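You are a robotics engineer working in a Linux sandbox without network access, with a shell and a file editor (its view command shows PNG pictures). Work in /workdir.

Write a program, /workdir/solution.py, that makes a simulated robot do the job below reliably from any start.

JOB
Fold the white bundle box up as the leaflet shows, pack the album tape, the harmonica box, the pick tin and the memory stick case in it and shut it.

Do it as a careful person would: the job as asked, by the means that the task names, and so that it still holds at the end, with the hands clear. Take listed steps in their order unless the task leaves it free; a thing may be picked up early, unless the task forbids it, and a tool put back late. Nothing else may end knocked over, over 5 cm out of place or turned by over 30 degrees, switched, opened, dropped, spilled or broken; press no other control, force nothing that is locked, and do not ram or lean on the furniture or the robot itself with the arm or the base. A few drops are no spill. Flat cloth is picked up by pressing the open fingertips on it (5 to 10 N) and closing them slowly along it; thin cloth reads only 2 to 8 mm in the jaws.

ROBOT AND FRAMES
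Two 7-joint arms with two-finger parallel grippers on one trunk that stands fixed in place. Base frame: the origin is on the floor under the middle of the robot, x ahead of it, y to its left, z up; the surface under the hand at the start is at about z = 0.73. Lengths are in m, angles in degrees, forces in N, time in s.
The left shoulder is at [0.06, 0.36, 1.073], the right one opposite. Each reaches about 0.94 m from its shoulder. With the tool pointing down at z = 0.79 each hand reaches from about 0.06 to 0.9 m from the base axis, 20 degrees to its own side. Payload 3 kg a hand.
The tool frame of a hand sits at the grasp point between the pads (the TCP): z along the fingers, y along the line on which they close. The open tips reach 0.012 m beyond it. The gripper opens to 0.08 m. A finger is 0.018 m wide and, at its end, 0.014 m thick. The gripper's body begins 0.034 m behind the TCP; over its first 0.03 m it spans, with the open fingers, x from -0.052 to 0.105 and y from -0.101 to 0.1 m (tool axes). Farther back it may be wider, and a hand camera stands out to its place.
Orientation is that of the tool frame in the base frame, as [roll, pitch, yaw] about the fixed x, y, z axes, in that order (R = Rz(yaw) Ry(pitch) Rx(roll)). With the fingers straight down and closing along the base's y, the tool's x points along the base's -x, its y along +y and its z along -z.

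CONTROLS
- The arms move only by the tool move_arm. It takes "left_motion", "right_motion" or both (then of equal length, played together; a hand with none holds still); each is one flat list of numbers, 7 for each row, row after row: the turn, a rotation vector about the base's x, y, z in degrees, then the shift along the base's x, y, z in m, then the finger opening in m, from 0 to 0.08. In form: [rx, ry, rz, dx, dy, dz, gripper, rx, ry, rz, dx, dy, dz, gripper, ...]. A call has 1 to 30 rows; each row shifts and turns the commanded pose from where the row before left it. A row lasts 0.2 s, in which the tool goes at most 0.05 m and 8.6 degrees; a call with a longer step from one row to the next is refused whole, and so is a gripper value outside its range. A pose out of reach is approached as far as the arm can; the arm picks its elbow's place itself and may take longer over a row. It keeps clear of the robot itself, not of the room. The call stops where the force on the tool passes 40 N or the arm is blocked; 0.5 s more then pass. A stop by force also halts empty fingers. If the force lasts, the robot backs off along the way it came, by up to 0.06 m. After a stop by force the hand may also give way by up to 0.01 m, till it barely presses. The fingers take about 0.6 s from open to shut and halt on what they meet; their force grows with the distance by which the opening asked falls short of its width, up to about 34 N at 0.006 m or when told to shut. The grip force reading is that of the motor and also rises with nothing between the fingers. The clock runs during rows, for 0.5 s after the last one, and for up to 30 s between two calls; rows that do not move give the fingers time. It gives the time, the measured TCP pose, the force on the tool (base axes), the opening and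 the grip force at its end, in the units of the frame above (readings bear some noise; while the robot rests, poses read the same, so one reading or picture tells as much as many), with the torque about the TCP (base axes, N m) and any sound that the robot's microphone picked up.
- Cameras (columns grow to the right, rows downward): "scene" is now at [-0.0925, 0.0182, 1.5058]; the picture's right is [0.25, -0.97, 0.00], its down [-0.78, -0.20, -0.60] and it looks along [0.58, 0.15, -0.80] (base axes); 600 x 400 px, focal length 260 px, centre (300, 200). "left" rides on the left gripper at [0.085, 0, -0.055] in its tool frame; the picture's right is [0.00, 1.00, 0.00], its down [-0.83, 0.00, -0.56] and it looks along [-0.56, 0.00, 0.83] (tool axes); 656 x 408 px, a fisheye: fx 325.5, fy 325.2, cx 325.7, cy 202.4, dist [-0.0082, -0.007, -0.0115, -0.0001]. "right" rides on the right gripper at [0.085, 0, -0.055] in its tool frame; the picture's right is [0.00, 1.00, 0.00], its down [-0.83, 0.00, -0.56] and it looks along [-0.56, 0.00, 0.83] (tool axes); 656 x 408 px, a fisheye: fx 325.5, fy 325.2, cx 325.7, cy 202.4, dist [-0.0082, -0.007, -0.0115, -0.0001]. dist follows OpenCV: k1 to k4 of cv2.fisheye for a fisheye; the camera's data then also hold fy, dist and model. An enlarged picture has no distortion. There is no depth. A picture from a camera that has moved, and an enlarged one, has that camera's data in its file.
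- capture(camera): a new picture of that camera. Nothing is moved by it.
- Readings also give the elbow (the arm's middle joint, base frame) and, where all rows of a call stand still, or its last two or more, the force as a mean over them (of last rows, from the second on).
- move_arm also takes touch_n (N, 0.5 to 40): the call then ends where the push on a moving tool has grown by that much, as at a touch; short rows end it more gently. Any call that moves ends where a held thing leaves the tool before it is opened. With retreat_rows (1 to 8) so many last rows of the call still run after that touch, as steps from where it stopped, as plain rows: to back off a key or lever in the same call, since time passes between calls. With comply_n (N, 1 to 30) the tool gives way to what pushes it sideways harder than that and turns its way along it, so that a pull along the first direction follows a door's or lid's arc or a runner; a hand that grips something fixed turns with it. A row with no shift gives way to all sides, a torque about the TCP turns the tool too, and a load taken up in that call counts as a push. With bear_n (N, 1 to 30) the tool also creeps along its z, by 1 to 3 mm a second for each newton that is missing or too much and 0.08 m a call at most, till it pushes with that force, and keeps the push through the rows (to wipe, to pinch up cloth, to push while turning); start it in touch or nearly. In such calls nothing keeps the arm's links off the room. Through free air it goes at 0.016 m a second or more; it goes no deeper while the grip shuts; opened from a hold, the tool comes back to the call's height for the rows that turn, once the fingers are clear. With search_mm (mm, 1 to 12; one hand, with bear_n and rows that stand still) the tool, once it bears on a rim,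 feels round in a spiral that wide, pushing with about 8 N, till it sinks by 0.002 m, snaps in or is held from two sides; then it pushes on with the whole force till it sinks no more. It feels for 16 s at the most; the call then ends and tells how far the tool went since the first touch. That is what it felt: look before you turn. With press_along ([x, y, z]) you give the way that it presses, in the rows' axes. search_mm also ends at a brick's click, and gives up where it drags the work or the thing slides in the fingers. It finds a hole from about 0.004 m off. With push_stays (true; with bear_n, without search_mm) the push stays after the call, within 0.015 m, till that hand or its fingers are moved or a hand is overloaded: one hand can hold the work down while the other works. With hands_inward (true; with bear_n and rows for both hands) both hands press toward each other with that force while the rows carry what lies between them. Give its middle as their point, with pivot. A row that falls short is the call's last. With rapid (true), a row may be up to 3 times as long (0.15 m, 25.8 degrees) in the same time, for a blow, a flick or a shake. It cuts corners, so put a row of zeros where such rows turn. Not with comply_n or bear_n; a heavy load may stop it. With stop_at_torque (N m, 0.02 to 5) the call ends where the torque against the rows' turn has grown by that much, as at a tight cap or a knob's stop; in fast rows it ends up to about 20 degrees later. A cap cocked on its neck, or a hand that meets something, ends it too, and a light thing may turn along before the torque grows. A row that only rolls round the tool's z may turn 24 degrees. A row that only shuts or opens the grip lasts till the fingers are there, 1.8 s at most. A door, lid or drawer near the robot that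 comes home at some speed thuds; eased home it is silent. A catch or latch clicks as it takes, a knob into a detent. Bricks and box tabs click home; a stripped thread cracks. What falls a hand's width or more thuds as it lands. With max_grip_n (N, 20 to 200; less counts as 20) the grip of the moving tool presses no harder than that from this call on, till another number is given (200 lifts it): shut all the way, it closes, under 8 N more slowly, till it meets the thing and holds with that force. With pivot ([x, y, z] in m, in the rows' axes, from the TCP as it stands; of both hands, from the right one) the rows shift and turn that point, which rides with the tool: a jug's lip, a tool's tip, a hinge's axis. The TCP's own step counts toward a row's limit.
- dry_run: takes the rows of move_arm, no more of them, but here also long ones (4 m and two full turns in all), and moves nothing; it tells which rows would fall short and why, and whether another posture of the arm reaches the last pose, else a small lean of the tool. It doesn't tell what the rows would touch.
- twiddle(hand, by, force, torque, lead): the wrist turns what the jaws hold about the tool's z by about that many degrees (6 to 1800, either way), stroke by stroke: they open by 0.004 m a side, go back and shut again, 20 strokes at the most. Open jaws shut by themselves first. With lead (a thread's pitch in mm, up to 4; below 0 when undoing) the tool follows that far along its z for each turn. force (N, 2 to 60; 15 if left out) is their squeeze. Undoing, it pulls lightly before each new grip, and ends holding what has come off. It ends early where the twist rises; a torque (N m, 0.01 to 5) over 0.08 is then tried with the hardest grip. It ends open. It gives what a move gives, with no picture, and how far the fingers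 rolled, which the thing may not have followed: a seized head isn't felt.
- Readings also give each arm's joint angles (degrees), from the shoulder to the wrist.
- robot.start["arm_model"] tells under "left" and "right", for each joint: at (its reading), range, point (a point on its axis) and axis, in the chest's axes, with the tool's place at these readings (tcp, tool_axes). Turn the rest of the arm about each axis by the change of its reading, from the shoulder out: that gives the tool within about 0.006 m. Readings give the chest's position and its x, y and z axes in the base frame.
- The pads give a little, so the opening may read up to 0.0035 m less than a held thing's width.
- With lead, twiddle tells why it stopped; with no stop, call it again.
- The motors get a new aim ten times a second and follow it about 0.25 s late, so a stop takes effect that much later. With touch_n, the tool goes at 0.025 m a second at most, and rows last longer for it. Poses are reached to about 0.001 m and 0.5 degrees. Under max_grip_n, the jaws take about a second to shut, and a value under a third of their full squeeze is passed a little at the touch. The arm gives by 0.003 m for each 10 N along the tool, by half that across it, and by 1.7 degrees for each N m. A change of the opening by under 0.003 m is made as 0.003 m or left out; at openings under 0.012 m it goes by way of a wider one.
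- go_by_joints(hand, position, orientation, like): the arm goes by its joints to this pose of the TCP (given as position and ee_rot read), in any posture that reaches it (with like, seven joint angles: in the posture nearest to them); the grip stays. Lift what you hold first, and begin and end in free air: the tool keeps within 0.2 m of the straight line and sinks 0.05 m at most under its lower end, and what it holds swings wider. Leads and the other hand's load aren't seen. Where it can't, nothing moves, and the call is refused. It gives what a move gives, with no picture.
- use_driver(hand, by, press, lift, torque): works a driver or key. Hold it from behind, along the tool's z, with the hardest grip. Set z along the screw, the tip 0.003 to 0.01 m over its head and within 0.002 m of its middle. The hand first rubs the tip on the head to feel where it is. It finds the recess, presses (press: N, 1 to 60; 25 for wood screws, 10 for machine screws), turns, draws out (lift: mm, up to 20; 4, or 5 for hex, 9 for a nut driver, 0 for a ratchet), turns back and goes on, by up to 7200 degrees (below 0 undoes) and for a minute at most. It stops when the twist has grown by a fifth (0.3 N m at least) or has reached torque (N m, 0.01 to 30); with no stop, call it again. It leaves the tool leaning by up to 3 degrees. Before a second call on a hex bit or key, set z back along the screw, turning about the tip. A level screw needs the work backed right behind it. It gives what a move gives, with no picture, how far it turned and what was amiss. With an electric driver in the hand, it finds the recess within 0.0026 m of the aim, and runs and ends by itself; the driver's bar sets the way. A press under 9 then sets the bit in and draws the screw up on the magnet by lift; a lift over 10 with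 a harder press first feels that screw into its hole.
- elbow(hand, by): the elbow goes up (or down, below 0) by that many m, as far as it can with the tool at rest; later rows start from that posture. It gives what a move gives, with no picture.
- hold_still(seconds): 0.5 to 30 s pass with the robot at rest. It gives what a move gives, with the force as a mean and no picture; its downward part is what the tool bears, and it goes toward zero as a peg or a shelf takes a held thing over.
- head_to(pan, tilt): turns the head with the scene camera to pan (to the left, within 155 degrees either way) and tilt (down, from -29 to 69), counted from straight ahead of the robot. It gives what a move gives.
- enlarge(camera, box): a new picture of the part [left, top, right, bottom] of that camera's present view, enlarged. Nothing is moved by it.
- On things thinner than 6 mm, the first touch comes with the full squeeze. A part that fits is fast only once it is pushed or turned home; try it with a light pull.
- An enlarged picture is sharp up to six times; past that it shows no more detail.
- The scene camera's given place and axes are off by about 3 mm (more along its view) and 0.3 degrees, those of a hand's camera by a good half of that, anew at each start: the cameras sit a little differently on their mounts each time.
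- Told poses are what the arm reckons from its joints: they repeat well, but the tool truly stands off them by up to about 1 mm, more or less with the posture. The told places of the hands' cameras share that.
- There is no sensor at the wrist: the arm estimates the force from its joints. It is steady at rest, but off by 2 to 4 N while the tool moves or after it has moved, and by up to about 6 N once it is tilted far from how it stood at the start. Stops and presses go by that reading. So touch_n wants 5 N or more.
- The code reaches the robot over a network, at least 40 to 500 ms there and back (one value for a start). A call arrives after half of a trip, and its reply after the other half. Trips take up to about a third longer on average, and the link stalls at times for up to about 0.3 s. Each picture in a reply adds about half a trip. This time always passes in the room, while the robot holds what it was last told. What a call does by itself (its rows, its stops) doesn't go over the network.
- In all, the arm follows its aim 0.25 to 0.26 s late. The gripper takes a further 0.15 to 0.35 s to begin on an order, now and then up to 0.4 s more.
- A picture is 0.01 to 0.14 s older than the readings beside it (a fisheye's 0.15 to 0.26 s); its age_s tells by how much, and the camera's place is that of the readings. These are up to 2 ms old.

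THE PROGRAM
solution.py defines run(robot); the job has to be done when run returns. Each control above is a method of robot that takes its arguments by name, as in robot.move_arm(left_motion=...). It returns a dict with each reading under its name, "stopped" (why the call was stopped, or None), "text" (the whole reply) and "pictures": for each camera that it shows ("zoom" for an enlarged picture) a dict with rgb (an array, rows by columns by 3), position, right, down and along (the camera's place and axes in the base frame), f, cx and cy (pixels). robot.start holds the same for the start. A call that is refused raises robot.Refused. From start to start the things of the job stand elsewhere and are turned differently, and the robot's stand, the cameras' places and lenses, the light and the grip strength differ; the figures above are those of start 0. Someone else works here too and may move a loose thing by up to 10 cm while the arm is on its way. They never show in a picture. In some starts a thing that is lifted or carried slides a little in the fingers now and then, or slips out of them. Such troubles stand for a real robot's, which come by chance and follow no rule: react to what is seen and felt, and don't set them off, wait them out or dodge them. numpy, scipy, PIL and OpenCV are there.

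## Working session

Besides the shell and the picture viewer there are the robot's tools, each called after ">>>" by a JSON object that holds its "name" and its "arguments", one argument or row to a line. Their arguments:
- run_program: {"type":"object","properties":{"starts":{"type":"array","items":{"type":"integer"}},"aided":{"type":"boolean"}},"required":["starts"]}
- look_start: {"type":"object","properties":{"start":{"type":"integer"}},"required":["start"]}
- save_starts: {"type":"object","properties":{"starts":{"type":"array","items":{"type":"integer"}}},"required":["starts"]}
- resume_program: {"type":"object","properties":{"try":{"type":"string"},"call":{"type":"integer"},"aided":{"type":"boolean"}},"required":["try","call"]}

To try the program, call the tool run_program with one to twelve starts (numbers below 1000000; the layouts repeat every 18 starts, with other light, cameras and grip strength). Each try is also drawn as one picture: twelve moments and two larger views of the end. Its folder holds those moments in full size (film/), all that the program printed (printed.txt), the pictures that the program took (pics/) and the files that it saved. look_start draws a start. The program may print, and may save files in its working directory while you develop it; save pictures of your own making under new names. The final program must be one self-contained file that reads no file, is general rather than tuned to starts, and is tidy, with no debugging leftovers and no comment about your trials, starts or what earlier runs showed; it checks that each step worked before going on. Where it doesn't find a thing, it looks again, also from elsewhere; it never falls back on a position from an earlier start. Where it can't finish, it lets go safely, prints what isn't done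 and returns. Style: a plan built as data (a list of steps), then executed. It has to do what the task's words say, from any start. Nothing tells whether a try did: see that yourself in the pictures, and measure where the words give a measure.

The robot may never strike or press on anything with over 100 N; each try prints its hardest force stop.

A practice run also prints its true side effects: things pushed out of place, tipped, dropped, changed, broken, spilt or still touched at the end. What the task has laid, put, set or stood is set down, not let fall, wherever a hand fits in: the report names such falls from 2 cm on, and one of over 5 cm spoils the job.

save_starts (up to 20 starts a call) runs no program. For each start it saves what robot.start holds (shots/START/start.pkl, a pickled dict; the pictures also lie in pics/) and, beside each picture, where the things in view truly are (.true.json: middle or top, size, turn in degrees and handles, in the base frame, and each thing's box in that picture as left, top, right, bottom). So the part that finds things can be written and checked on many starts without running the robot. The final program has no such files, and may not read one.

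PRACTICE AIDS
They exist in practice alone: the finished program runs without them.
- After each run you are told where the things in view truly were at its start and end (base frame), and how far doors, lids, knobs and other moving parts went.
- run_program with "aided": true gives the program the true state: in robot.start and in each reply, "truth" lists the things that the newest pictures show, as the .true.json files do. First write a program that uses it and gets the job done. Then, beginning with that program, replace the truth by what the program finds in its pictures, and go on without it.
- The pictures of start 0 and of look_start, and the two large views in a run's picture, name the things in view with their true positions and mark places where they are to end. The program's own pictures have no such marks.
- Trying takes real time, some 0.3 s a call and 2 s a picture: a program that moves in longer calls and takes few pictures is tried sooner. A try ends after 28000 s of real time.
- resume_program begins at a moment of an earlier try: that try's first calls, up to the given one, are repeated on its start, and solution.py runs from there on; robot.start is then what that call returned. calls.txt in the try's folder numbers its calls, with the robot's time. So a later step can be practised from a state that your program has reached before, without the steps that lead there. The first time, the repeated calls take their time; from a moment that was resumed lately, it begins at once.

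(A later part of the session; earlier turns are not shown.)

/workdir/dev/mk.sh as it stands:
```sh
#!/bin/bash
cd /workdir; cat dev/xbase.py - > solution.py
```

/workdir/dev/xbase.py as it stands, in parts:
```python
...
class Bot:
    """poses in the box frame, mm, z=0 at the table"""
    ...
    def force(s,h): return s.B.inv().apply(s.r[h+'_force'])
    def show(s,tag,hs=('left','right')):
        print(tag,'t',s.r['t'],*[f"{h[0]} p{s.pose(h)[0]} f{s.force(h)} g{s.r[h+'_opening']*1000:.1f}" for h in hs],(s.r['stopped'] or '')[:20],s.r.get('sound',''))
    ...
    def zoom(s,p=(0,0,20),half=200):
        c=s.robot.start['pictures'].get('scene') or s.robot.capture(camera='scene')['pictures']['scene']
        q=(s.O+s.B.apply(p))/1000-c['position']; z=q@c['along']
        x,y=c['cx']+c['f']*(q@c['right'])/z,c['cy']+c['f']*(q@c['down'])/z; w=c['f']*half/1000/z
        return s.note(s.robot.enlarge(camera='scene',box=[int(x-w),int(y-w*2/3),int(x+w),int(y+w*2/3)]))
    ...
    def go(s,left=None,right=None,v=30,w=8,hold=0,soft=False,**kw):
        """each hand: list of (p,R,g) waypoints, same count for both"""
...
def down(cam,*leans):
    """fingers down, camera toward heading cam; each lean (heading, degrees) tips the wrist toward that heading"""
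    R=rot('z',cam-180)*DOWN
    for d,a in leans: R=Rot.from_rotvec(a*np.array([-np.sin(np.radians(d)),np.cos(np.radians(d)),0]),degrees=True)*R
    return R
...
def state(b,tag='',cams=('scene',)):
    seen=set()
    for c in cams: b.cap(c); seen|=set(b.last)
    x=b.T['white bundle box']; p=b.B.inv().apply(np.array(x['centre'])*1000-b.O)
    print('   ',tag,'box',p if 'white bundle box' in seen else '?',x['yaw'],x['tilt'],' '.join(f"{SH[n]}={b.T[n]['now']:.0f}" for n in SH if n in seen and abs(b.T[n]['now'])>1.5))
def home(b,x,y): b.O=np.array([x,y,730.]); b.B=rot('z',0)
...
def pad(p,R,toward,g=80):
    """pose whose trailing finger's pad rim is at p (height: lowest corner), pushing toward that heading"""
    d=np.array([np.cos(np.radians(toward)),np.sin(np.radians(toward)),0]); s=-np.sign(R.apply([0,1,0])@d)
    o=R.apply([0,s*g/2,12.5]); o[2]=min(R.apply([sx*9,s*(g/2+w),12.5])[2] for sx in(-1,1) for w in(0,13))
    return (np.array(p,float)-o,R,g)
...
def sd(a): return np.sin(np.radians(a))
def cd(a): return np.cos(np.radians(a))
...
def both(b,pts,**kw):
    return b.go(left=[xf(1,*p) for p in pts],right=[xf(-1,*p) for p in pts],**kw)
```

```bash
cd /workdir; for r in 029_start13 030_start13 028_start13; do echo == $r; sed -n '/^def run/,$p' runs/$r/solution.py; cut -c1-170 runs/$r/printed.txt; done
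```

```text
== 029_start13
def run(robot):
    b=Bot(robot); b.frame()
    drag(b,-30,0); carry(b,480,140)
    b.go(left=[far(5,-1)],right=[near(5,-1)],v=2,hold=1); b.show('pre')
    for c,z,c2,z2 in [(5,16,5,5),(13,20,7,5),(21,33,6,5),(30,45,4,3)]:
        b.go(left=[far(c,z)],right=[near(c2,z2)],v=2,hold=1); b.show(f'{c},{z}'); state(b,'',('left',))
    b.go(left=[far(42,47,5),far(53,45,10)],v=3,hold=1); b.show('90'); state(b,'',('left',)); print(b.extra())
    b.go(left=[far(68,41,15),far(83,32,20)],v=3,hold=1); b.show('135'); state(b,'',('left',))
    b.zoom()
dragged t 7.3 l p[-24.8  49.4  17.7] f[ 5.4 -0.6  6.8] g0.0  
    drag box [-22.   13.8   2. ] 31.0 0 
down t 20.0 l p[126.6  49.1  15.2] f[1.1 0.6 0.3] g79.8 r p[-142.1   49.8   14.5] f[-0.3 -0.4 -0.4] g49.9  
clamp t 22.0 l p[117.2  49.4  15.1] f[4.5 1.5 1. ] g80.0 r p[-132.9   50.1   14.6] f[-2.4  0.4 -0.5] g50.4  
carried t 26.1 l p[117.2  49.   15.3] f[1.4 1.7 1.7] g80.0 r p[-132.7   49.9   14.7] f[-3.2 -1.2 -1.8] g50.1  
     box [ 0. -1.  2.] 1.0 0 
pre t 27.8 l p[116.2  48.9  15.6] f[8.1 0.5 0.2] g80.0 r p[-132.6   50.6   14.4] f[-8.6 -1.5 -1.4] g50.8  
5,16 t 30.5 l p[116.   49.4  32. ] f[ 7.   2.4 -0.3] g80.0 r p[-132.6   50.3   19.9] f[-7.3 -0.6 -1.8] g50.8  
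     box [-1. -1. 13.] 1.0 2 
13,20 t 32.8 l p[111.4  49.9  37.8] f[16.4  2.1  0. ] g80.0 r p[-135.5   51.3   19.3] f[-16.8  -0.2  -1.9] g52.0  
     box [-5.  0. 15.] 1.0 4 ls=2
21,33 t 35.6 l p[105.3  49.4  52.6] f[19.6  0.7  0.8] g80.0 r p[-138.4   51.2   18.7] f[-20.1   0.4  -2.1] g52.4  
     box [-8.  0. 13.] 0.0 5 ls=7 rs=14
30,45 t 38.5 l p[89.8 49.2 60.4] f[ 0.8  2.1 -1.9] g80.0 r p[-130.2   49.6   19.2] f[0.7 0.8 1.5] g49.9  
     box [-2.  0.  2.] 1.0 0 rs=7
90 t 41.6 l p[68.3 49.6 66.6] f[2.3 0.9 0. ] g80.0 r p[-130.2   49.6   19.3] f[0.8 0.8 1.5] g49.9  
     box [-2.  0.  2.] 1.0 0 rs=7

135 t 44.9 l p[42.3 49.5 61.8] f[3.  0.6 0.6] g80.0 r p[-130.2   49.6   19.3] f[0.3 1.  0.5] g49.9  
     box [-2.  0.  2.] 1.0 0 rs=7
== 030_start13
def run(robot):
    b=Bot(robot); home(b,480,140); b.g={'left':80,'right':50}
    b.go(left=[far(-8,1)],right=[near(-8,1)],v=3); b.cap('left'); b.frame()
    H=down(180,(270,25))
    b.go(right=[near(-8,100)]); b.go(right=[tip((-40,V,100),H),tip((-40,V,14),H)])
    b.go(right=[tip((-40,V,-5),H)],left=[far(-5,-1)],v=2,hold=2); b.show('hold'); print(b.extra())
    b.go(left=[far(8,-1)],v=2,hold=1); b.show('pre')
    for a,i in [(10,8),(20,8),(30,8),(45,7),(60,5)]:
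        c=51*(1-np.cos(np.radians(a)))+i; z=51*np.sin(np.radians(a))+(1 if a<35 else 0)
        b.go(left=[far(c,z)],v=2,hold=1); b.show(f'{a}'); state(b,'',('left',))
    b.go(left=[far(42,45,5),far(53,43,10)],v=3,hold=1); b.show('90'); state(b,'',('left',)); print(b.extra())
    b.go(left=[far(68,41,15),far(83,32,20)],v=3,hold=1); b.show('135'); state(b,'',('left',)); print(b.extra())
    b.zoom()
SHORT right 121.2 right hand out of reach, approached as far as the arm can: row 3 (row 3: the arm would meet the other arm; short by 0.009 m and 8.0 degrees)
STOP stopped in row 24 (left hand): the arm was blocked (arm near the other arm); the commanded
stop t 38.0 l p[125.2  49.7  16.4] f[ 0.8  2.2 -1.1] g80.0 r p[-98.6  47.9  82. ] f[ 0.9 -0.3  1.1] g0.0 stopped in row 24 (l 
  ANG stop [0.48, 0.139, 0.732] 1.0 0 {}
== 028_start13
def run(robot):
    b=Bot(robot); b.frame()
    drag(b,-30,0)
    b.go(left=[far(0,150)],right=[((-170,-200,220),down(270),0),near(-8,150)])
    b.go(left=[far(-8,150),far(-8,10)],right=[near(-8,150),near(-8,10)])
    b.go(left=[far(-8,-.5)],right=[near(-8,-.5)],v=2,hold=1); b.show('down')
    b.go(left=[far(3,-.5)],right=[near(3,-.5)],v=2,hold=1); b.show('clamp')
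    b.O[:2]=(480,140); y0=b.T['white bundle box']['yaw']; O0=np.array(b.T['white bundle box']['centre'])*1000
    L=[];Rr=[];b.B=rot('z',0)
    for k in np.linspace(0,1,9)[1:]:
        Q=rot('z',y0*(1-k)); o=np.r_[(O0-b.O)[:2]*(1-k),0]
        for W,(p,R,g) in((L,far(3,-.5)),(Rr,near(3,-.5))): W.append((o+Q.apply(p),Q*R,g))
    b.go(left=L,right=Rr,v=6,hold=1); b.show('carried'); state(b,'',('left',))
    b.go(left=[far(5,-.5)],right=[near(5,-.5)],v=2,hold=1); b.show('pre')
    for c,z,c2 in [(5,14,5),(13,20,7),(21,33,6),(30,45,4)]:
        b.go(left=[far(c,z)],right=[near(c2,-.5)],v=2,hold=1); b.show(f'{c},{z}'); state(b,'',('left',))
    b.go(left=[far(42,47,5),far(53,45,10)],v=3,hold=1); b.show('90'); state(b,'',('left',))
    b.go(left=[far(68,41,10),far(83,32,10)],v=3,hold=1); b.show('135'); state(b,'',('left',))
    b.note(robot.hold_still(seconds=7))
    b.go(left=[far(68,41,10),far(45,42,10),far(25,42,5),far(25,70,0)],right=[near(-8,2)],v=6,hold=1); state(b,'free',('left','right')); b.frame()
    b.zoom()
    b.go(left=[foot(-25,90),foot(-25,10)],right=[near(-8,10)]); b.go(left=[foot(-25,0),foot(0,0)],right=[near(-8,-.5)],v=3,hold=1); b.show('down');state(b,'',('left',))
    b.go(left=[foot(5,0)],right=[near(5,-.5)],v=2,hold=1); b.show('pre')
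    for c,z,c2 in [(5,16,5),(14,22,9),(21,33,6),(30,45,4)]:
        b.go(right=[near(c,z)],left=[foot(c2,0)],v=2,hold=1); b.show(f'{c},{z}'); state(b,'',('right',))
    b.go(right=[near(42,47,5),near(53,45,10)],v=3,hold=1); b.show('90'); state(b,'',('right',))
    b.go(right=[near(68,41,10),near(83,32,10)],v=3,hold=1); b.show('135'); state(b,'',('right',))
    b.note(robot.hold_still(seconds=7))
    b.go(right=[near(68,41,10),near(45,42,10),near(20,42,0),near(20,70,0)],v=6,hold=1); b.go(left=[foot(-25,2),foot(-25,90)],v=6); state(b,'free',('left','right'))
    b.zoom()
dragged t 7.3 l p[-24.9  49.5  17.8] f[ 4.  -0.2  5.5] g0.0  
    drag box [-19.5  12.2   1. ] 31.0 0 
down t 20.0 l p[125.5  49.9  15.3] f[2.1 1.6 0.9] g80.0 r p[-177.9   49.3   14.2] f[-0.7 -0.5 -0.1] g0.0  
clamp t 22.2 l p[116.7  50.5  14.8] f[10.   1.1 -0.4] g80.0 r p[-169.7   49.8   13.3] f[-8.2 -0.1  3.3] g0.0  
carried t 26.3 l p[115.5  49.4  15.1] f[ 7.4  3.7 -0.9] g80.0 r p[-170.4   50.1   12.6] f[-6.9 -1.4 -0.8] g0.0  
     box [-2.  0.  2.] 0.0 0 
pre t 28.0 l p[115.4  49.3  16.3] f[11.4  2.6 -0.9] g80.0 r p[-170.1   50.1   12.4] f[-11.8  -0.6   0.4] g0.0  
5,14 t 30.5 l p[114.6  49.7  30.5] f[10.6  1.9 -1.4] g80.0 r p[-169.5   49.6   12.5] f[-10.7  -1.1   0.1] g0.0  
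     box [-2.  0.  9.] 0.0 3 
13,20 t 32.8 l p[103.8  49.7  34.9] f[0.8 2.5 0.9] g80.0 r p[-163.1   50.1   14.9] f[-0.6 -1.1  3.7] g0.0  
     box [-11.   1.   2.] 0.0 0 
21,33 t 35.7 l p[96.2 49.8 48.3] f[ 0.9  1.5 -0.1] g80.0 r p[-163.1   50.1   14.9] f[-0.5 -1.1  3.9] g0.0  
     box [-11.   1.   2.] 0.0 0 
30,45 t 38.6 l p[87.2 49.4 59.6] f[ 1.4  3.3 -2.1] g80.0 r p[-164.2   49.5   14.6] f[ 1.1 -1.2  3.4] g0.0  
     box [-13.   0.   2.] 0.0 0 
90 t 41.6 l p[65.6 49.6 66.1] f[1.2 0.7 1.3] g80.0 r p[-164.6   49.6   14.6] f[ 0.4 -1.3  3.5] g0.0  
     box [-13.   0.   2.] 0.0 0 
135 t 45.3 l p[36.  49.8 52.5] f[ 2.8  1.2 -0.1] g80.0 r p[-164.6   49.6   14.6] f[ 0.5 -1.2  3.5] g0.0  
     box [-13.   0.   2.] 0.0 0 
    free box [-19.   0.   2.] 0.0 0 
down t 65.6 l p[119.4  40.4  15.5] f[ 6.6 -0.8  6.3] g49.9 r p[-178.    49.6   13.8] f[-2.5 -1.4  1.9] g0.0  
     box [-9.  0.  1.] 0.0 0 
pre t 68.3 l p[114.3  40.5  15.7] f[6.2 3.4 6.4] g49.9 r p[-167.4   49.7   13.4] f[-6.9 -0.2  1. ] g0.0  
5,16 t 71.0 l p[114.4  40.4  15.7] f[6.2 3.2 6.3] g49.9 r p[-166.3   49.    29.5] f[-5.1  0.4  1.5] g0.0  
     box [2. 0. 8.] 0.0 3 rs=3
14,22 t 73.5 l p[110.4  40.3  15.6] f[6.3 1.3 6.1] g49.9 r p[-157.7   49.2   34.7] f[-7.1 -0.6  0. ] g0.0  
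     box [10.  0.  8.] 0.0 4 ls=5 rs=4
21,33 t 76.2 l p[113.2  40.3  16.8] f[6.1 2.8 4.9] g49.9 r p[-151.2   49.3   46. ] f[-8.8 -0.1  0. ] g0.0  
     box [15.  0. 13.] 0.0 6 ls=6 rs=6 bw=2
30,45 t 79.1 l p[115.7  39.9  17.5] f[6.9 2.7 7.5] g50.1 r p[-143.1   49.7   57.5] f[-10.3   0.2   0. ] g0.0  
     box [21.  0. 16.] 0.0 8 ls=9 rs=8 bw=2 rw=2
STOP stopped in row 4 (left hand): the force on the tool passed its limit at 40 N (the readings
stop t 80.8 l p[116.9  40.5  17.4] f[2.  1.3 1.4] g49.9 r p[-139.2   49.2   59.9] f[-0.7 -1.   0.4] g0.0 stopped in row 4 (le 
  ANG stop [0.489, 0.14, 0.732] 0.0 0 {'rbe': 1.0, 'rlw': 1.3}
```

```bash
cd /workdir; cat >> dev/xbase.py <<'E'
CAM={1:270,-1:270}
def pf(s,u,z,t=3.5,g=80,v=V): return pad((s*u,v,z),down(CAM[s],(90-90*s,t)),90+90*s,g)
def arc(th,A,L=51,k=2.35):
    """commanded pad place for a side at th with force A along it"""
    P=5.2/k
    return (106.5+(L-A/k)*cd(th)-P*sd(th),(L-A/3.)*sd(th)+1.5*(1-cd(th))+P*cd(th)*min(1,th/13))
E
dev/mk.sh <<'E'
def run(robot):
    b=Bot(robot); home(b,480,140); b.g={'left':80,'right':50}
    b.go(left=[pf(1,165,-1)],right=[pf(-1,165,-1,g=50),pf(-1,165,8,g=50),pf(-1,165,8,1.5)],v=4,hold=2)
    b.go(right=[pf(-1,165,1,1.5)],v=3)
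    b.go(left=[pf(1,156,-1)],right=[pf(-1,156,1,1.5)],v=3,hold=1); b.show('clamp')
    b.go(right=[pf(-1,156,-6,1.5)],v=2,hold=1); b.show('press')
    b.go(left=[pf(1,150.5,-1.5)],right=[pf(-1,153,-6,1.5)],v=2,hold=1); b.show('pre')
    for th in (8,16,24,32,40):
        b.go(left=[pf(1,*arc(th,16))],v=2,hold=1); b.show(f'th{th}'); state(b,'',('left',))
    b.zoom((0,0,20),220)
    b.robot.hold_still(seconds=2)
    b.go(left=[pf(1,155,22),pf(1,166,14)],v=4); state(b,'rel',('left','scene'))
E
```

```text
(no output)
```

>>> {"name": "resume_program", "arguments": {
  "try": "029_start13",
  "call": 12,
  "aided": true
}}

```text
start 13: the program ran to its end; ended at 53 s after 21 calls; force stops 0; side effects: bundle left side is still touched; picture: runs/034_start13/film.png
truly, at the start (base frame, m): white bundle box middle [0.508, 0.153, 0.731], turned 32.0 degrees; album tape middle [0.606, -0.227, 0.773], turned -92.0 degrees; white bundle box inside top [0.507, 0.154, 0.733], turned 32.0 degrees; harmonica box middle [0.516, -0.224, 0.751], turned -92.0 degrees; pick tin middle [0.432, -0.172, 0.748], turned -92.0 degrees; memory stick case middle [0.43, -0.267, 0.747], turned -92.0 degrees; white bundle box right side middle [0.621, 0.222, 0.731], turned to 0.0 degrees (shut 90.0, open 0.0); white bundle box right back ear middle [0.562, 0.317, 0.731], turned to 0.0 degrees (shut 90.0, open 0.0); box leaflet middle [0.804, 0.138, 0.863], turned -90.0 degrees; white bundle box right front ear middle [0.68, 0.127, 0.731], turned to -0.0 degrees (shut 90.0, open 0.0); white bundle box back wall middle [0.449, 0.249, 0.731], turned to -0.0 degrees (shut 90.0, open 0.0); white bundle box front wall middle [0.567, 0.057, 0.731], turned to -0.0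 degrees (shut 90.0, open 0.0); white bundle box wall top middle [0.582, 0.033, 0.731], turned to -0.0 degrees (shut 90.0, open 0.0); white bundle box right lid wing middle [0.495, 0.406, 0.731], turned to 0.0 degrees (shut 90.0, open 0.0); bundle goods board middle [0.511, -0.224, 0.742], turned -92.0 degrees; white bundle box inner wall middle [0.597, 0.009, 0.731], turned to -0.0 degrees (shut 90.0, open 0.0)
truly, at the end (base frame, m): white bundle box middle [0.478, 0.14, 0.732], turned 0.0 degrees; white bundle box inside top [0.478, 0.142, 0.733], turned 0.0 degrees; pick tin middle [0.432, -0.172, 0.748], turned -92.0 degrees; memory stick case middle [0.43, -0.267, 0.747], turned -92.0 degrees; white bundle box right side middle [0.61, 0.14, 0.735], turned to 6.9 degrees (shut 90.0, open 0.0); white bundle box left side middle [0.346, 0.139, 0.731], turned to -0.1 degrees (shut 90.0, open 0.0); white bundle box left back ear middle [0.346, 0.251, 0.732], turned to 0.2 degrees (shut 90.0, open 0.0); white bundle box right back ear middle [0.61, 0.252, 0.735], turned to 0.1 degrees (shut 90.0, open 0.0); white bundle box back wall middle [0.478, 0.252, 0.731], turned to 0.0 degrees (shut 90.0, open 0.0); white bundle box right front ear middle [0.61, 0.028, 0.735], turned to 0.1 degrees (shut 90.0, open 0.0); white bundle box left front ear middle [0.347, 0.027, 0.732], turned to 0.1 degrees (shut 90.0, open 0.0); white bundle box left lid wing middle [0.356, 0.362, 0.732], turned to 0.5 degrees (shut 90.0, open 0.0); white bundle box right lid wing middle [0.599, 0.363, 0.732], turned to 0.0 degrees (shut 90.0, open 0.0); white bundle box lid middle [0.477, 0.359, 0.731], turned to -0.0 degrees (shut 90.0, open 0.0); white bundle box front wall middle [0.479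, 0.028, 0.732], turned to -0.0 degrees (shut 90.0, open 0.0); box leaflet middle [0.804, 0.138, 0.863], turned -90.0 degrees
truly, parts that move: white bundle box right side turns from 90 (shut) to 0 (open) degrees: 0 at the start, -0.2 to 23.3 on the way, 6.9 at the end; white bundle box right back ear turns from 90 (shut) to 0 (open) degrees: 0 at the start, 0 to 0.1 on the way, 0.1 at the end; white bundle box right front ear turns from 90 (shut) to 0 (open) degrees: -0 at the start, -0 to 0.1 on the way, 0.1 at the end; white bundle box back wall turns from 90 (shut) to 0 (open) degrees: -0 at the start, -0.3 to 0.7 on the way, 0 at the end; white bundle box front wall turns from 90 (shut) to 0 (open) degrees: -0 at the start, -0 to -0 on the way, -0 at the end; white bundle box wall top turns from 90 (shut) to 0 (open) degrees: -0 at the start, -0 to -0 on the way, -0 at the end; white bundle box right lid wing turns from 90 (shut) to 0 (open) degrees: 0 at the start, 0 to 0 on the way, 0 at the end; white bundle box inner wall turns from 90 (shut) to 0 (open) degrees: -0 at the start, -0 to -0 on the way, -0 at the end
clamp t 32.6 l p[117.9  50.6  15.2] f[3.7 2.2 2.1] g80.0 r p[-116.    49.6   15.4] f[-0.9 -0.4  0.6] g80.0  
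press t 34.4 l p[117.8  50.6  15.3] f[4.  2.4 2. ] g80.0 r p[-115.5   50.1   14.5] f[-3.7 -5.3 13. ] g80.0  
pre t 35.9 l p[115.2  50.8  15.2] f[12.4  1.   0.6] g80.0 r p[-115.8   51.9   14.4] f[-8.  -1.1 13.7] g80.0  
th8 t 37.8 l p[114.5  50.5  23.5] f[12.5  2.  -1. ] g80.0 r p[-115.7   52.1   14.7] f[-8.4 -1.2 13.6] g80.0  
     box [-2.  0.  4.] 0.0 1 rs=3
th16 t 39.9 l p[113.5  50.9  30.7] f[15.8  3.3 -1.5] g80.0 r p[-115.9   52.2   14.9] f[-9.5 -1.3 14.1] g80.0  
     box [-3.  0.  5.] 0.0 2 ls=2 rs=7
th24 t 42.0 l p[111.5  50.9  36.8] f[16.5  1.7  0.1] g80.0 r p[-116.4   52.3   15. ] f[-10.3  -1.6  14.3] g80.0  
     box [-4.  0.  6.] 0.0 2 ls=2 rs=12
th32 t 44.1 l p[108.2  50.8  43. ] f[14.2  2.5  0.6] g80.0 r p[-116.7   52.3   14.8] f[-10.5  -1.1  14. ] g80.0  
     box [-4.  0.  5.] 0.0 2 ls=2 rs=23
th40 t 46.1 l p[99.1 50.2 46.5] f[ 2.7  1.2 -0.2] g80.0 r p[-114.6   52.2   14.5] f[-5.1 -0.2 12.8] g80.0  
     box [-2.  0.  2.] 0.0 0 rs=7
    rel box [-2.  0.  2.] 0.0 0 rs=7
```

```bash
cd /workdir; cat >> dev/xbase.py <<'E'
HAND={1:'left',-1:'right'}; OPEN={1:80,-1:50}
def crack(b,s):
    me,ot=HAND[s],HAND[-s]
    def go(pts,uo,**kw): b.go(**{me:[pf(s,u,z,3,OPEN[s]) for u,z in pts],ot:[pf(-s,u,-4,3,OPEN[-s]) for u in uo]},**kw)
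    go([(160,-2)],[160],v=3); go([(152.5,-2)],[152.5],v=2,hold=1); b.show('clamp')
    N=(b.force('left')[0]-b.force('right')[0])/2; e=(N-11)/1.17
    go([(152.5+e,14),(147+e,14)],[152.5,149.5],v=2,hold=1); b.show('buckle'); state(b,'',(me,))
    for u,z in((145,17),(143,20),(141,23)):
        go([(u+e,z)],[149.5],v=2,hold=1); b.show(f'{u},{z}'); state(b,'',(me,))
    go([(155,17),(166,8)],[155,162],v=4); state(b,'rel',(me,))
E
dev/mk.sh <<'E'
def run(robot):
    b=Bot(robot); home(b,480,140); b.g={'left':80,'right':50}
    crack(b,1); crack(b,-1)
E
```

```text
(no output)
```

>>> {"name": "resume_program", "arguments": {
  "try": "029_start13",
  "call": 12,
  "aided": true
}}

```text
start 13: the program ran to its end; ended at 56 s after 24 calls; force stops 0; side effects: none; picture: runs/035_start13/film.png
truly, at the start (base frame, m): white bundle box middle [0.508, 0.153, 0.731], turned 32.0 degrees; album tape middle [0.606, -0.227, 0.773], turned -92.0 degrees; white bundle box inside top [0.507, 0.154, 0.733], turned 32.0 degrees; harmonica box middle [0.516, -0.224, 0.751], turned -92.0 degrees; pick tin middle [0.432, -0.172, 0.748], turned -92.0 degrees; memory stick case middle [0.43, -0.267, 0.747], turned -92.0 degrees; white bundle box right side middle [0.621, 0.222, 0.731], turned to 0.0 degrees (shut 90.0, open 0.0); white bundle box right back ear middle [0.562, 0.317, 0.731], turned to 0.0 degrees (shut 90.0, open 0.0); box leaflet middle [0.804, 0.138, 0.863], turned -90.0 degrees; white bundle box right front ear middle [0.68, 0.127, 0.731], turned to -0.0 degrees (shut 90.0, open 0.0); white bundle box back wall middle [0.449, 0.249, 0.731], turned to -0.0 degrees (shut 90.0, open 0.0); white bundle box front wall middle [0.567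, 0.057, 0.731], turned to -0.0 degrees (shut 90.0, open 0.0); white bundle box wall top middle [0.582, 0.033, 0.731], turned to -0.0 degrees (shut 90.0, open 0.0); white bundle box right lid wing middle [0.495, 0.406, 0.731], turned to 0.0 degrees (shut 90.0, open 0.0); bundle goods board middle [0.511, -0.224, 0.742], turned -92.0 degrees; white bundle box inner wall middle [0.597, 0.009, 0.731], turned to -0.0 degrees (shut 90.0, open 0.0)
truly, at the end (base frame, m): white bundle box middle [0.482, 0.14, 0.732], turned 1.0 degrees; white bundle box inside top [0.482, 0.142, 0.733], turned 1.0 degrees; pick tin middle [0.432, -0.172, 0.748], turned -92.0 degrees; memory stick case middle [0.43, -0.267, 0.747], turned -92.0 degrees; white bundle box right side middle [0.613, 0.141, 0.737], turned to 13.1 degrees (shut 90.0, open 0.0); white bundle box left side middle [0.349, 0.139, 0.732], turned to 0.8 degrees (shut 90.0, open 0.0); white bundle box right back ear middle [0.612, 0.253, 0.737], turned to 0.0 degrees (shut 90.0, open 0.0); white bundle box left back ear middle [0.349, 0.25, 0.732], turned to 0.0 degrees (shut 90.0, open 0.0); white bundle box back wall middle [0.481, 0.252, 0.732], turned to -0.0 degrees (shut 90.0, open 0.0); white bundle box left front ear middle [0.351, 0.026, 0.732], turned to 0.0 degrees (shut 90.0, open 0.0); white bundle box left lid wing middle [0.358, 0.361, 0.732], turned to 0.6 degrees (shut 90.0, open 0.0); white bundle box right lid wing middle [0.601, 0.364, 0.732], turned to 0.7 degrees (shut 90.0, open 0.0); white bundle box front wall middle [0.483, 0.028, 0.732], turned to 0.0 degrees (shut 90.0, open 0.0); white bundle box lid middle [0.479, 0.359, 0.731], turned to 0.0 degrees (shut 90.0, open 0.0); box leaflet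 middle [0.804, 0.138, 0.863], turned -90.0 degrees; white bundle box wall top middle [0.483, -0.001, 0.732], turned to -0.0 degrees (shut 90.0, open 0.0)
truly, parts that move: white bundle box right side turns from 90 (shut) to 0 (open) degrees: 0 at the start, -0.1 to 32.1 on the way, 13.1 at the end; white bundle box right back ear turns from 90 (shut) to 0 (open) degrees: 0 at the start, 0 to 0.1 on the way, 0 at the end; white bundle box right front ear turns from 90 (shut) to 0 (open) degrees: -0 at the start, -0 to 0.1 on the way, 0.1 at the end; white bundle box back wall turns from 90 (shut) to 0 (open) degrees: -0 at the start, -0.3 to 1 on the way, -0 at the end; white bundle box front wall turns from 90 (shut) to 0 (open) degrees: -0 at the start, -0 to 0.1 on the way, 0 at the end; white bundle box wall top turns from 90 (shut) to 0 (open) degrees: -0 at the start, -0 to -0 on the way, -0 at the end; white bundle box right lid wing turns from 90 (shut) to 0 (open) degrees: 0 at the start, 0 to 0.7 on the way, 0.7 at the end; white bundle box inner wall turns from 90 (shut) to 0 (open) degrees: -0 at the start, -0 to -0 on the way, -0 at the end
clamp t 29.3 l p[116.2  50.2  14.6] f[11.   2.8  1. ] g80.0 r p[-132.    50.5   13.2] f[-11.9  -3.    7.5] g50.8  
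buckle t 32.6 l p[114.9  50.7  32.3] f[20.3  1.4 -0.4] g80.0 r p[-132.    50.7   13.2] f[-17.2  -4.5   9. ] g50.8  
     box [-1.  0.  8.] 1.0 3 ls=3 rs=4
145,17 t 34.3 l p[114.2  50.6  35.1] f[21.1  1.3 -1.3] g80.0 r p[-132.2   50.8   13.2] f[-17.8  -4.2   9.1] g51.1  
     box [-1.  0.  7.] 1.0 3 ls=3 rs=9
143,20 t 36.0 l p[109.3  50.5  38.2] f[16.2  3.   1.3] g80.0 r p[-132.5   51.    13. ] f[-17.2  -3.4   8.4] g51.3  
     box [-1.  0.  1.] 1.0 0 rs=28
141,23 t 37.7 l p[107.7  50.7  41.3] f[15.2  0.2  2.7] g80.0 r p[-132.5   51.    13. ] f[-17.2  -3.3   8.3] g51.3  
     box [-1.  0.  1.] 1.0 0 rs=32
    rel box [-1.  0.  1.] 1.0 0 rs=13
clamp t 44.1 l p[116.6  50.3  14.5] f[9.5 1.2 4.4] g80.0 r p[-130.8   50.2   13.3] f[-6.3 -2.2  3.2] g50.6  
buckle t 47.5 l p[116.2  50.4  14.9] f[18.3  1.5  4.7] g80.0 r p[-129.3   51.1   26.4] f[-17.   -0.9   0.6] g52.0  
     box [1. 0. 6.] 0.0 2 ls=3 rs=16
145,17 t 49.2 l p[116.5  50.7  15.2] f[19.2  1.6  3.9] g80.0 r p[-128.3   51.2   29.8] f[-19.3  -1.3   1.4] g52.2  
     box [2. 0. 7.] 0.0 3 ls=5 rs=17
143,20 t 50.8 l p[117.3  50.7  15.8] f[20.8  2.1  3.9] g80.0 r p[-126.9   51.3   32.4] f[-20.9  -1.2   1.9] g52.4  
     box [3. 1. 7.] 0.0 3 ls=7 rs=18
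141,23 t 52.5 l p[117.8  50.8  16.3] f[22.   2.   4.7] g80.0 r p[-125.1   51.8   36.1] f[-21.9  -1.    2.5] g52.7  
     box [3. 1. 6.] 0.0 3 ls=13 rs=18
    rel box [2. 0. 2.] 1.0 0 rs=13
```

```bash
cd /workdir; cat >> dev/xbase.py <<'E'
def crack(b,s):
    me,ot=HAND[s],HAND[-s]
    def go(u,z,uo=None,zo=0,**kw):
        W={me:[pf(s,u,z,3,OPEN[s])]}
        if uo: W[ot]=[pf(-s,uo,zo,1.5)]
        b.go(**W,**kw); return s*b.force(me)[0]
    go(165,4,165,4,v=5); go(163,-1.5,163,1,v=3); go(155,-1.5,155,1,v=2.5)
    u=149.5; N=go(u,-1.5,152,-7,v=2,hold=1); b.show('clamp'); c0=0; n0=15
    for z,n in((9,19),(15,20),(21,20),(26,19)):
        c=51-np.sqrt(51**2-(z+1)**2); u+=c0-c-(n-N)/1.8; c0=c
        N=go(u,z,v=2,hold=1); b.show(f'{u:.1f},{z}'); state(b,'',(me,))
    go(155,17,v=4); go(165,8,165,4,v=4); state(b,'rel',(me,))
E
dev/mk.sh <<'E'
def run(robot):
    b=Bot(robot); home(b,480,140); b.g={'left':80,'right':50}
    crack(b,1); crack(b,-1)
E
```

```text
(no output)
```

>>> {"name": "resume_program", "arguments": {
  "try": "029_start13",
  "call": 12,
  "aided": true
}}

```text
start 13: the program ran to its end; ended at 64 s after 30 calls; force stops 0; side effects: none; picture: runs/036_start13/film.png
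truly, at the start (base frame, m): white bundle box middle [0.508, 0.153, 0.731], turned 32.0 degrees; album tape middle [0.606, -0.227, 0.773], turned -92.0 degrees; white bundle box inside top [0.507, 0.154, 0.733], turned 32.0 degrees; harmonica box middle [0.516, -0.224, 0.751], turned -92.0 degrees; pick tin middle [0.432, -0.172, 0.748], turned -92.0 degrees; memory stick case middle [0.43, -0.267, 0.747], turned -92.0 degrees; white bundle box right side middle [0.621, 0.222, 0.731], turned to 0.0 degrees (shut 90.0, open 0.0); white bundle box right back ear middle [0.562, 0.317, 0.731], turned to 0.0 degrees (shut 90.0, open 0.0); box leaflet middle [0.804, 0.138, 0.863], turned -90.0 degrees; white bundle box right front ear middle [0.68, 0.127, 0.731], turned to -0.0 degrees (shut 90.0, open 0.0); white bundle box back wall middle [0.449, 0.249, 0.731], turned to -0.0 degrees (shut 90.0, open 0.0); white bundle box front wall middle [0.567, 0.057, 0.731], turned to -0.0 degrees (shut 90.0, open 0.0); white bundle box wall top middle [0.582, 0.033, 0.731], turned to -0.0 degrees (shut 90.0, open 0.0); white bundle box right lid wing middle [0.495, 0.406, 0.731], turned to 0.0 degrees (shut 90.0, open 0.0); bundle goods board middle [0.511, -0.224, 0.742], turned -92.0 degrees; white bundle box inner wall middle [0.597, 0.009, 0.731], turned to -0.0 degrees (shut 90.0, open 0.0)
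truly, at the end (base frame, m): white bundle box middle [0.483, 0.14, 0.732], turned 0.0 degrees; white bundle box inside top [0.483, 0.142, 0.733], turned 0.0 degrees; pick tin middle [0.432, -0.172, 0.748], turned -92.0 degrees; memory stick case middle [0.43, -0.267, 0.747], turned -92.0 degrees; white bundle box right side middle [0.615, 0.141, 0.738], turned to 14.9 degrees (shut 90.0, open 0.0); white bundle box left side middle [0.352, 0.14, 0.738], turned to 13.6 degrees (shut 90.0, open 0.0); white bundle box right back ear middle [0.614, 0.252, 0.738], turned to 0.0 degrees (shut 90.0, open 0.0); white bundle box left back ear middle [0.352, 0.251, 0.738], turned to 0.1 degrees (shut 90.0, open 0.0); white bundle box back wall middle [0.483, 0.252, 0.732], turned to -0.0 degrees (shut 90.0, open 0.0); white bundle box left front ear middle [0.352, 0.027, 0.738], turned to 0.1 degrees (shut 90.0, open 0.0); white bundle box right lid wing middle [0.604, 0.363, 0.732], turned to 0.0 degrees (shut 90.0, open 0.0); white bundle box left lid wing middle [0.361, 0.362, 0.732], turned to 0.0 degrees (shut 90.0, open 0.0); white bundle box front wall middle [0.484, 0.028, 0.732], turned to 0.1 degrees (shut 90.0, open 0.0); box leaflet middle [0.804, 0.138, 0.863], turned -90.0 degrees; white bundle box lid middle [0.482, 0.359, 0.731], turned to 0.0 degrees (shut 90.0, open 0.0); white bundle box wall top middle [0.484, -0.001, 0.732], turned to -0.0 degrees (shut 90.0, open 0.0)
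truly, parts that move: white bundle box right side turns from 90 (shut) to 0 (open) degrees: 0 at the start, -0.1 to 37.9 on the way, 14.9 at the end; white bundle box right back ear turns from 90 (shut) to 0 (open) degrees: 0 at the start, 0 to 0.1 on the way, 0 at the end; white bundle box right front ear turns from 90 (shut) to 0 (open) degrees: -0 at the start, -0 to 0.1 on the way, 0.1 at the end; white bundle box back wall turns from 90 (shut) to 0 (open) degrees: -0 at the start, -0.3 to 0.1 on the way, -0 at the end; white bundle box front wall turns from 90 (shut) to 0 (open) degrees: -0 at the start, -0 to 0.1 on the way, 0.1 at the end; white bundle box wall top turns from 90 (shut) to 0 (open) degrees: -0 at the start, -0 to -0 on the way, -0 at the end; white bundle box right lid wing turns from 90 (shut) to 0 (open) degrees: 0 at the start, 0 to 0 on the way, 0 at the end; white bundle box inner wall turns from 90 (shut) to 0 (open) degrees: -0 at the start, -0 to -0 on the way, -0 at the end
clamp t 32.7 l p[115.9  50.8  15.3] f[18.   2.8 -1.4] g80.0 r p[-117.4   51.3   13. ] f[-15.3  -6.1  14.6] g80.0  
148.0,9 t 34.8 l p[114.3  51.2  26. ] f[18.1  4.5 -0.6] g80.0 r p[-117.6   51.6   12.9] f[-16.9  -4.6  14.9] g80.0  
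     box [-1.  1.  1.] 0.0 0 rs=13
145.3,15 t 36.9 l p[111.9  51.2  33.2] f[18.8  4.3  0.7] g80.0 r p[-117.6   51.6   12.9] f[-16.8  -4.3  14.8] g80.0  
     box [-1.  1.  1.] 0.0 0 rs=22
142.2,21 t 39.0 l p[109.1  51.2  39.5] f[17.3  3.9  2.9] g80.0 r p[-117.6   51.6   12.9] f[-16.8  -4.3  14.5] g80.0  
     box [-1.  1.  1.] 0.0 0 rs=30
138.5,26 t 41.0 l p[105.1  50.9  45.3] f[15.6  5.4  6.1] g80.0 r p[-117.6   51.7   12.9] f[-16.6  -4.3  14.7] g80.0  
     box [-1.  1.  1.] 0.0 0 rs=38
    rel box [-1.  0.  1.] 0.0 0 rs=15
clamp t 51.3 l p[115.6  50.5  13.7] f[ 5.3  3.4 15.3] g80.0 r p[-131.    50.3   13. ] f[-12.9  -3.6   6.5] g51.1  
145.1,9 t 53.5 l p[117.1  50.4  13.8] f[10.9  2.2 13. ] g80.0 r p[-128.4   50.4   21.1] f[-14.2  -1.4  -0.7] g51.7  
     box [2. 0. 1.] 0.0 0 ls=9 rs=15
140.3,15 t 55.5 l p[118.5  50.8  13.9] f[14.2  2.2 11.5] g80.0 r p[-125.    50.5   27.9] f[-16.5   0.   -0.2] g52.2  
     box [3. 0. 1.] 0.0 0 ls=17 rs=15
136.0,21 t 57.6 l p[118.9  50.8  14. ] f[15.6  2.2 10.9] g80.0 r p[-121.6   50.9   35.1] f[-20.8  -3.    4.9] g52.4  
     box [4. 1. 1.] 0.0 0 ls=26 rs=16
134.2,26 t 59.5 l p[119.   50.8  14. ] f[15.7  2.2 11. ] g80.0 r p[-117.8   51.2   42. ] f[-16.8  -2.7   6.6] g52.2  
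     box [4. 1. 1.] 0.0 0 ls=35 rs=16
    rel box [3. 0. 2.] 0.0 0 ls=14 rs=15
```

```bash
cd /workdir; cat >> dev/xbase.py <<'E'
def sweep(th,N,d=9):
    if th<=95: return (106.5+51*cd(th)+1.5*sd(th)-N/2.1,1.5+51*sd(th)-1.5*cd(th)-d)
    return (106.5+42*cd(th)+(1.5-N/2.3)*sd(th),1.5+42*sd(th)-(1.5-N/2.8)*cd(th))
E
dev/mk.sh <<'E'
def run(robot):
    b=Bot(robot); home(b,483,140); b.g={'left':80,'right':50}
    b.go(left=[pf(1,165,100)],right=[pf(-1,165,100)])
    both(b,[(170,100,4,60),(168,15,4,60)]); both(b,[(165,3,4,60)],v=5)
    both(b,[(152,3,4,60)],v=3,hold=1); b.show('clamp'); state(b,'',('left',))
    for th,N in((28,15),(40,12),(55,9),(70,7),(90,6),(110,6),(125,6),(133,6)):
        both(b,[sweep(th,N)+(4,60)],v=4,hold=1); b.show(f'th{th}'); state(b,'',('left',))
    b.zoom((0,0,20),220)
    b.robot.hold_still(seconds=5)
    both(b,[sweep(110,0)+(4,60),(125,42,4,60),(135,42,4,60),(135,100,4,60)],v=8); state(b,'rel',('left','scene'))
E
```

```text
(no output)
```

>>> {"name": "resume_program", "arguments": {
  "try": "036_start13",
  "call": 30,
  "aided": true
}}

```text
start 13: the program ran to its end; ended at 86 s after 27 calls; force stops 0; side effects: none; picture: runs/037_start13/film.png
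truly, at the start (base frame, m): white bundle box middle [0.508, 0.153, 0.731], turned 32.0 degrees; album tape middle [0.606, -0.227, 0.773], turned -92.0 degrees; white bundle box inside top [0.507, 0.154, 0.733], turned 32.0 degrees; harmonica box middle [0.516, -0.224, 0.751], turned -92.0 degrees; pick tin middle [0.432, -0.172, 0.748], turned -92.0 degrees; memory stick case middle [0.43, -0.267, 0.747], turned -92.0 degrees; white bundle box right side middle [0.621, 0.222, 0.731], turned to 0.0 degrees (shut 90.0, open 0.0); white bundle box right back ear middle [0.562, 0.317, 0.731], turned to 0.0 degrees (shut 90.0, open 0.0); box leaflet middle [0.804, 0.138, 0.863], turned -90.0 degrees; white bundle box right front ear middle [0.68, 0.127, 0.731], turned to -0.0 degrees (shut 90.0, open 0.0); white bundle box back wall middle [0.449, 0.249, 0.731], turned to -0.0 degrees (shut 90.0, open 0.0); white bundle box front wall middle [0.567, 0.057, 0.731], turned to -0.0 degrees (shut 90.0, open 0.0); white bundle box wall top middle [0.582, 0.033, 0.731], turned to -0.0 degrees (shut 90.0, open 0.0); white bundle box right lid wing middle [0.495, 0.406, 0.731], turned to 0.0 degrees (shut 90.0, open 0.0); bundle goods board middle [0.511, -0.224, 0.742], turned -92.0 degrees; white bundle box inner wall middle [0.597, 0.009, 0.731], turned to -0.0 degrees (shut 90.0, open 0.0)
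truly, at the end (base frame, m): white bundle box middle [0.472, 0.14, 0.731], turned -1.0 degrees; album tape middle [0.606, -0.227, 0.773], turned -92.0 degrees; white bundle box inside top [0.472, 0.142, 0.733], turned -1.0 degrees; harmonica box middle [0.516, -0.224, 0.751], turned -92.0 degrees; pick tin middle [0.432, -0.172, 0.748], turned -92.0 degrees; memory stick case middle [0.43, -0.267, 0.747], turned -92.0 degrees; white bundle box right side middle [0.603, 0.139, 0.739], turned to 16.1 degrees (shut 90.0, open 0.0); white bundle box left side middle [0.34, 0.141, 0.732], turned to 0.3 degrees (shut 90.0, open 0.0); white bundle box right back ear middle [0.604, 0.251, 0.739], turned to 0.0 degrees (shut 90.0, open 0.0); white bundle box left back ear middle [0.341, 0.253, 0.732], turned to 0.4 degrees (shut 90.0, open 0.0); white bundle box right front ear middle [0.602, 0.026, 0.739], turned to -0.1 degrees (shut 90.0, open 0.0); white bundle box left front ear middle [0.339, 0.029, 0.732], turned to 0.2 degrees (shut 90.0, open 0.0); box leaflet middle [0.804, 0.138, 0.863], turned -90.0 degrees; white bundle box back wall middle [0.473, 0.252, 0.731], turned to -0.0 degrees (shut 90.0, open 0.0); white bundle box front wall middle [0.471, 0.028, 0.732], turned to 0.3 degrees (shut 90.0, open 0.0); white bundle box wall top middle [0.471, -0.001, 0.732], turned to -0.0 degrees (shut 90.0, open 0.0)
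truly, parts that move: white bundle box right side turns from 90 (shut) to 0 (open) degrees: 0 at the start, -0.1 to 37.9 on the way, 16.1 at the end; white bundle box right back ear turns from 90 (shut) to 0 (open) degrees: 0 at the start, 0 to 0.1 on the way, 0 at the end; white bundle box right front ear turns from 90 (shut) to 0 (open) degrees: -0 at the start, -0.1 to -0 on the way, -0.1 at the end; white bundle box back wall turns from 90 (shut) to 0 (open) degrees: -0 at the start, -0.3 to 0.1 on the way, -0 at the end; white bundle box front wall turns from 90 (shut) to 0 (open) degrees: -0 at the start, -0 to 0.3 on the way, 0.3 at the end; white bundle box wall top turns from 90 (shut) to 0 (open) degrees: -0 at the start, -0 to -0 on the way, -0 at the end; white bundle box right lid wing turns from 90 (shut) to 0 (open) degrees: 0 at the start, 0 to 0.1 on the way, 0.1 at the end; white bundle box inner wall turns from 90 (shut) to 0 (open) degrees: -0 at the start, -0 to -0 on the way, -0 at the end
clamp t 57.9 l p[162.   15.3  16.5] f[ 3.3  3.1 -0.8] g60.0 r p[-160.    14.9   16.1] f[-0.5 -1.   1.8] g60.0  
     box [-3.  0.  2.] 0.0 0 rs=16
th28 t 60.0 l p[154.1  15.3  28. ] f[ 0.4  0.9 -1.5] g60.0 r p[-153.7   15.    28. ] f[0.3 0.1 1.5] g60.0  
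     box [-11.   0.   1.] -1.0 0 rs=16
th40 t 61.9 l p[150.2  15.4  37. ] f[ 1.   2.  -1.4] g60.0 r p[-149.7   14.7   37.5] f[ 1.8 -0.6  0.5] g60.0  
     box [-11.   0.   1.] -1.0 0 rs=16
th55 t 64.0 l p[142.6  15.5  46. ] f[0.1 2.1 0.8] g60.0 r p[-141.1   14.6   46.8] f[-0.1 -1.5  0.7] g60.0  
     box [-11.   0.   1.] -1.0 0 rs=16
th70 t 66.0 l p[131.5  15.   52.7] f[ 2.   1.  -0.7] g60.0 r p[-131.    14.8   53.1] f[-1.2 -1.5  1.2] g60.0  
     box [-11.   0.   1.] -1.0 0 rs=16
th90 t 68.3 l p[114.6  15.3  56.8] f[ 2.4  3.2 -1.2] g60.0 r p[-113.6   15.    55.9] f[-0.7 -0.2  0.4] g60.0  
     box [-11.   0.   1.] -1.0 0 rs=16
th110 t 70.4 l p[100.6  15.6  53.6] f[1.  2.1 0.6] g60.0 r p[-99.9  14.7  53.3] f[-0.3 -1.5  1.3] g60.0  
     box [-11.   0.   1.] -1.0 0 rs=16
th125 t 72.3 l p[90.8 15.  48.4] f[ 1.2  1.2 -0.5] g60.0 r p[-89.6  15.   48.5] f[ 0.8 -0.1  1. ] g60.0  
     box [-11.   0.   1.] -1.0 0 rs=16
th133 t 74.0 l p[86.3 15.2 44.7] f[ 2.4  0.6 -0.6] g60.0 r p[-85.4  15.   44.5] f[-0.3 -0.1  1.2] g60.0  
     box [-11.   0.   1.] -1.0 0 rs=16
    rel box [-11.   0.   1.] -1.0 0 rs=16
```

```bash
cd /workdir; tail -3 runs/036_start13/calls.txt
```

```text
40 61.8 s move_arm
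41 63.5 s move_arm
42 63.7 s capture
```

>>> {"name": "resume_program", "arguments": {
  "try": "036_start13",
  "call": 42,
  "aided": true
}}

```text
start 13: the program ran to its end; ended at 100 s after 27 calls; force stops 0; side effects: none; picture: runs/038_start13/film.png
truly, at the start (base frame, m): white bundle box middle [0.508, 0.153, 0.731], turned 32.0 degrees; album tape middle [0.606, -0.227, 0.773], turned -92.0 degrees; white bundle box inside top [0.507, 0.154, 0.733], turned 32.0 degrees; harmonica box middle [0.516, -0.224, 0.751], turned -92.0 degrees; pick tin middle [0.432, -0.172, 0.748], turned -92.0 degrees; memory stick case middle [0.43, -0.267, 0.747], turned -92.0 degrees; white bundle box right side middle [0.621, 0.222, 0.731], turned to 0.0 degrees (shut 90.0, open 0.0); white bundle box right back ear middle [0.562, 0.317, 0.731], turned to 0.0 degrees (shut 90.0, open 0.0); box leaflet middle [0.804, 0.138, 0.863], turned -90.0 degrees; white bundle box right front ear middle [0.68, 0.127, 0.731], turned to -0.0 degrees (shut 90.0, open 0.0); white bundle box back wall middle [0.449, 0.249, 0.731], turned to -0.0 degrees (shut 90.0, open 0.0); white bundle box front wall middle [0.567, 0.057, 0.731], turned to -0.0 degrees (shut 90.0, open 0.0); white bundle box wall top middle [0.582, 0.033, 0.731], turned to -0.0 degrees (shut 90.0, open 0.0); white bundle box right lid wing middle [0.495, 0.406, 0.731], turned to 0.0 degrees (shut 90.0, open 0.0); bundle goods board middle [0.511, -0.224, 0.742], turned -92.0 degrees; white bundle box inner wall middle [0.597, 0.009, 0.731], turned to -0.0 degrees (shut 90.0, open 0.0)
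truly, at the end (base frame, m): white bundle box middle [0.483, 0.141, 0.731], turned 0.0 degrees; album tape middle [0.606, -0.227, 0.773], turned -92.0 degrees; white bundle box inside top [0.483, 0.142, 0.733], turned 0.0 degrees; harmonica box middle [0.516, -0.224, 0.751], turned -92.0 degrees; pick tin middle [0.432, -0.172, 0.748], turned -92.0 degrees; memory stick case middle [0.43, -0.267, 0.747], turned -92.0 degrees; white bundle box left side middle [0.371, 0.14, 0.757], turned to 77.3 degrees (shut 90.0, open 0.0); white bundle box right side middle [0.595, 0.141, 0.757], turned to 77.7 degrees (shut 90.0, open 0.0); white bundle box left back ear middle [0.371, 0.252, 0.756], turned to 0.1 degrees (shut 90.0, open 0.0); white bundle box right back ear middle [0.595, 0.253, 0.756], turned to 0.0 degrees (shut 90.0, open 0.0); white bundle box right front ear middle [0.595, 0.029, 0.756], turned to 0.0 degrees (shut 90.0, open 0.0); white bundle box left front ear middle [0.371, 0.028, 0.756], turned to 0.1 degrees (shut 90.0, open 0.0); box leaflet middle [0.804, 0.138, 0.863], turned -90.0 degrees; white bundle box back wall middle [0.483, 0.253, 0.731], turned to -0.0 degrees (shut 90.0, open 0.0); white bundle box front wall middle [0.483, 0.028, 0.732], turned to 0.1 degrees (shut 90.0, open 0.0); white bundle box left lid wing middle [0.361, 0.363, 0.732], turned to 0.0 degrees (shut 90.0, open 0.0)
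truly, parts that move: white bundle box right side turns from 90 (shut) to 0 (open) degrees: 0 at the start, 0 to 132.3 on the way, 77.7 at the end; white bundle box right back ear turns from 90 (shut) to 0 (open) degrees: 0 at the start, 0 to 0.1 on the way, 0 at the end; white bundle box right front ear turns from 90 (shut) to 0 (open) degrees: -0 at the start, -0 to 0.1 on the way, 0 at the end; white bundle box back wall turns from 90 (shut) to 0 (open) degrees: -0 at the start, -0.2 to 0.1 on the way, -0 at the end; white bundle box front wall turns from 90 (shut) to 0 (open) degrees: -0 at the start, -0 to 0.1 on the way, 0.1 at the end; white bundle box wall top turns from 90 (shut) to 0 (open) degrees: -0 at the start, -0 to -0 on the way, -0 at the end; white bundle box right lid wing turns from 90 (shut) to 0 (open) degrees: 0 at the start, 0 to 0 on the way, 0 at the end; white bundle box inner wall turns from 90 (shut) to 0 (open) degrees: -0 at the start, -0 to -0 on the way, -0 at the end
clamp t 72.5 l p[164.1  15.4  18.6] f[6.6 1.5 0.2] g60.0 r p[-164.    15.6   16.6] f[-5.8  0.   2.6] g60.0  
     box [0. 1. 1.] 0.0 0 ls=14 rs=16
th28 t 74.6 l p[159.   15.5  32. ] f[12.5  4.2  1.4] g60.0 r p[-159.3   16.2   29.1] f[-11.5   1.4   2.5] g60.0  
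     box [0. 1. 1.] 0.0 0 ls=29 rs=32
th40 t 76.5 l p[153.8  15.1  39.8] f[9.3 1.9 0.5] g60.0 r p[-153.7   15.6   37.6] f[-7.   1.2  0.8] g60.0  
     box [1. 0. 1.] 0.0 0 ls=40 rs=43
th55 t 78.6 l p[144.3  15.6  48.2] f[ 7.5  3.9 -1.5] g60.0 r p[-144.3   15.7   46.9] f[-5.7  1.5  0. ] g60.0  
     box [0. 1. 2.] 0.0 0 ls=56 rs=57
th70 t 80.7 l p[133.   14.9  54.1] f[ 7.5  1.9 -0.2] g60.0 r p[-133.2   15.1   52.7] f[-4.8  0.2  0.5] g60.0  
     box [1. 0. 2.] 0.0 0 ls=68 rs=73
th90 t 82.9 l p[116.2  15.   57.9] f[ 4.9  0.9 -0.8] g60.0 r p[-116.7   15.9   57.1] f[-2.7 -0.5  1.1] g60.0  
     box [0. 1. 2.] 0.0 0 ls=90 rs=91
th110 t 85.0 l p[102.4  15.2  54.9] f[4.4 1.4 0.7] g60.0 r p[-102.3   15.    54.6] f[-3.5 -0.3  1.4] g60.0  
     box [0. 1. 1.] 0.0 0 ls=109 rs=110
th125 t 86.9 l p[92.1 15.2 50.8] f[4.8 2.3 0.5] g60.0 r p[-91.5  15.8  50.4] f[-2.7 -0.5  1.8] g60.0  
     box [0. 1. 1.] 0.0 0 ls=124 rs=124
th133 t 88.6 l p[87.5 15.  47.1] f[4.1 1.7 2.9] g60.0 r p[-87.4  15.2  46.1] f[-2.7  0.   2.9] g60.0  
     box [0. 1. 1.] 0.0 0 ls=132 rs=132
    rel box [0. 1. 1.] 0.0 0 ls=77 rs=78
```

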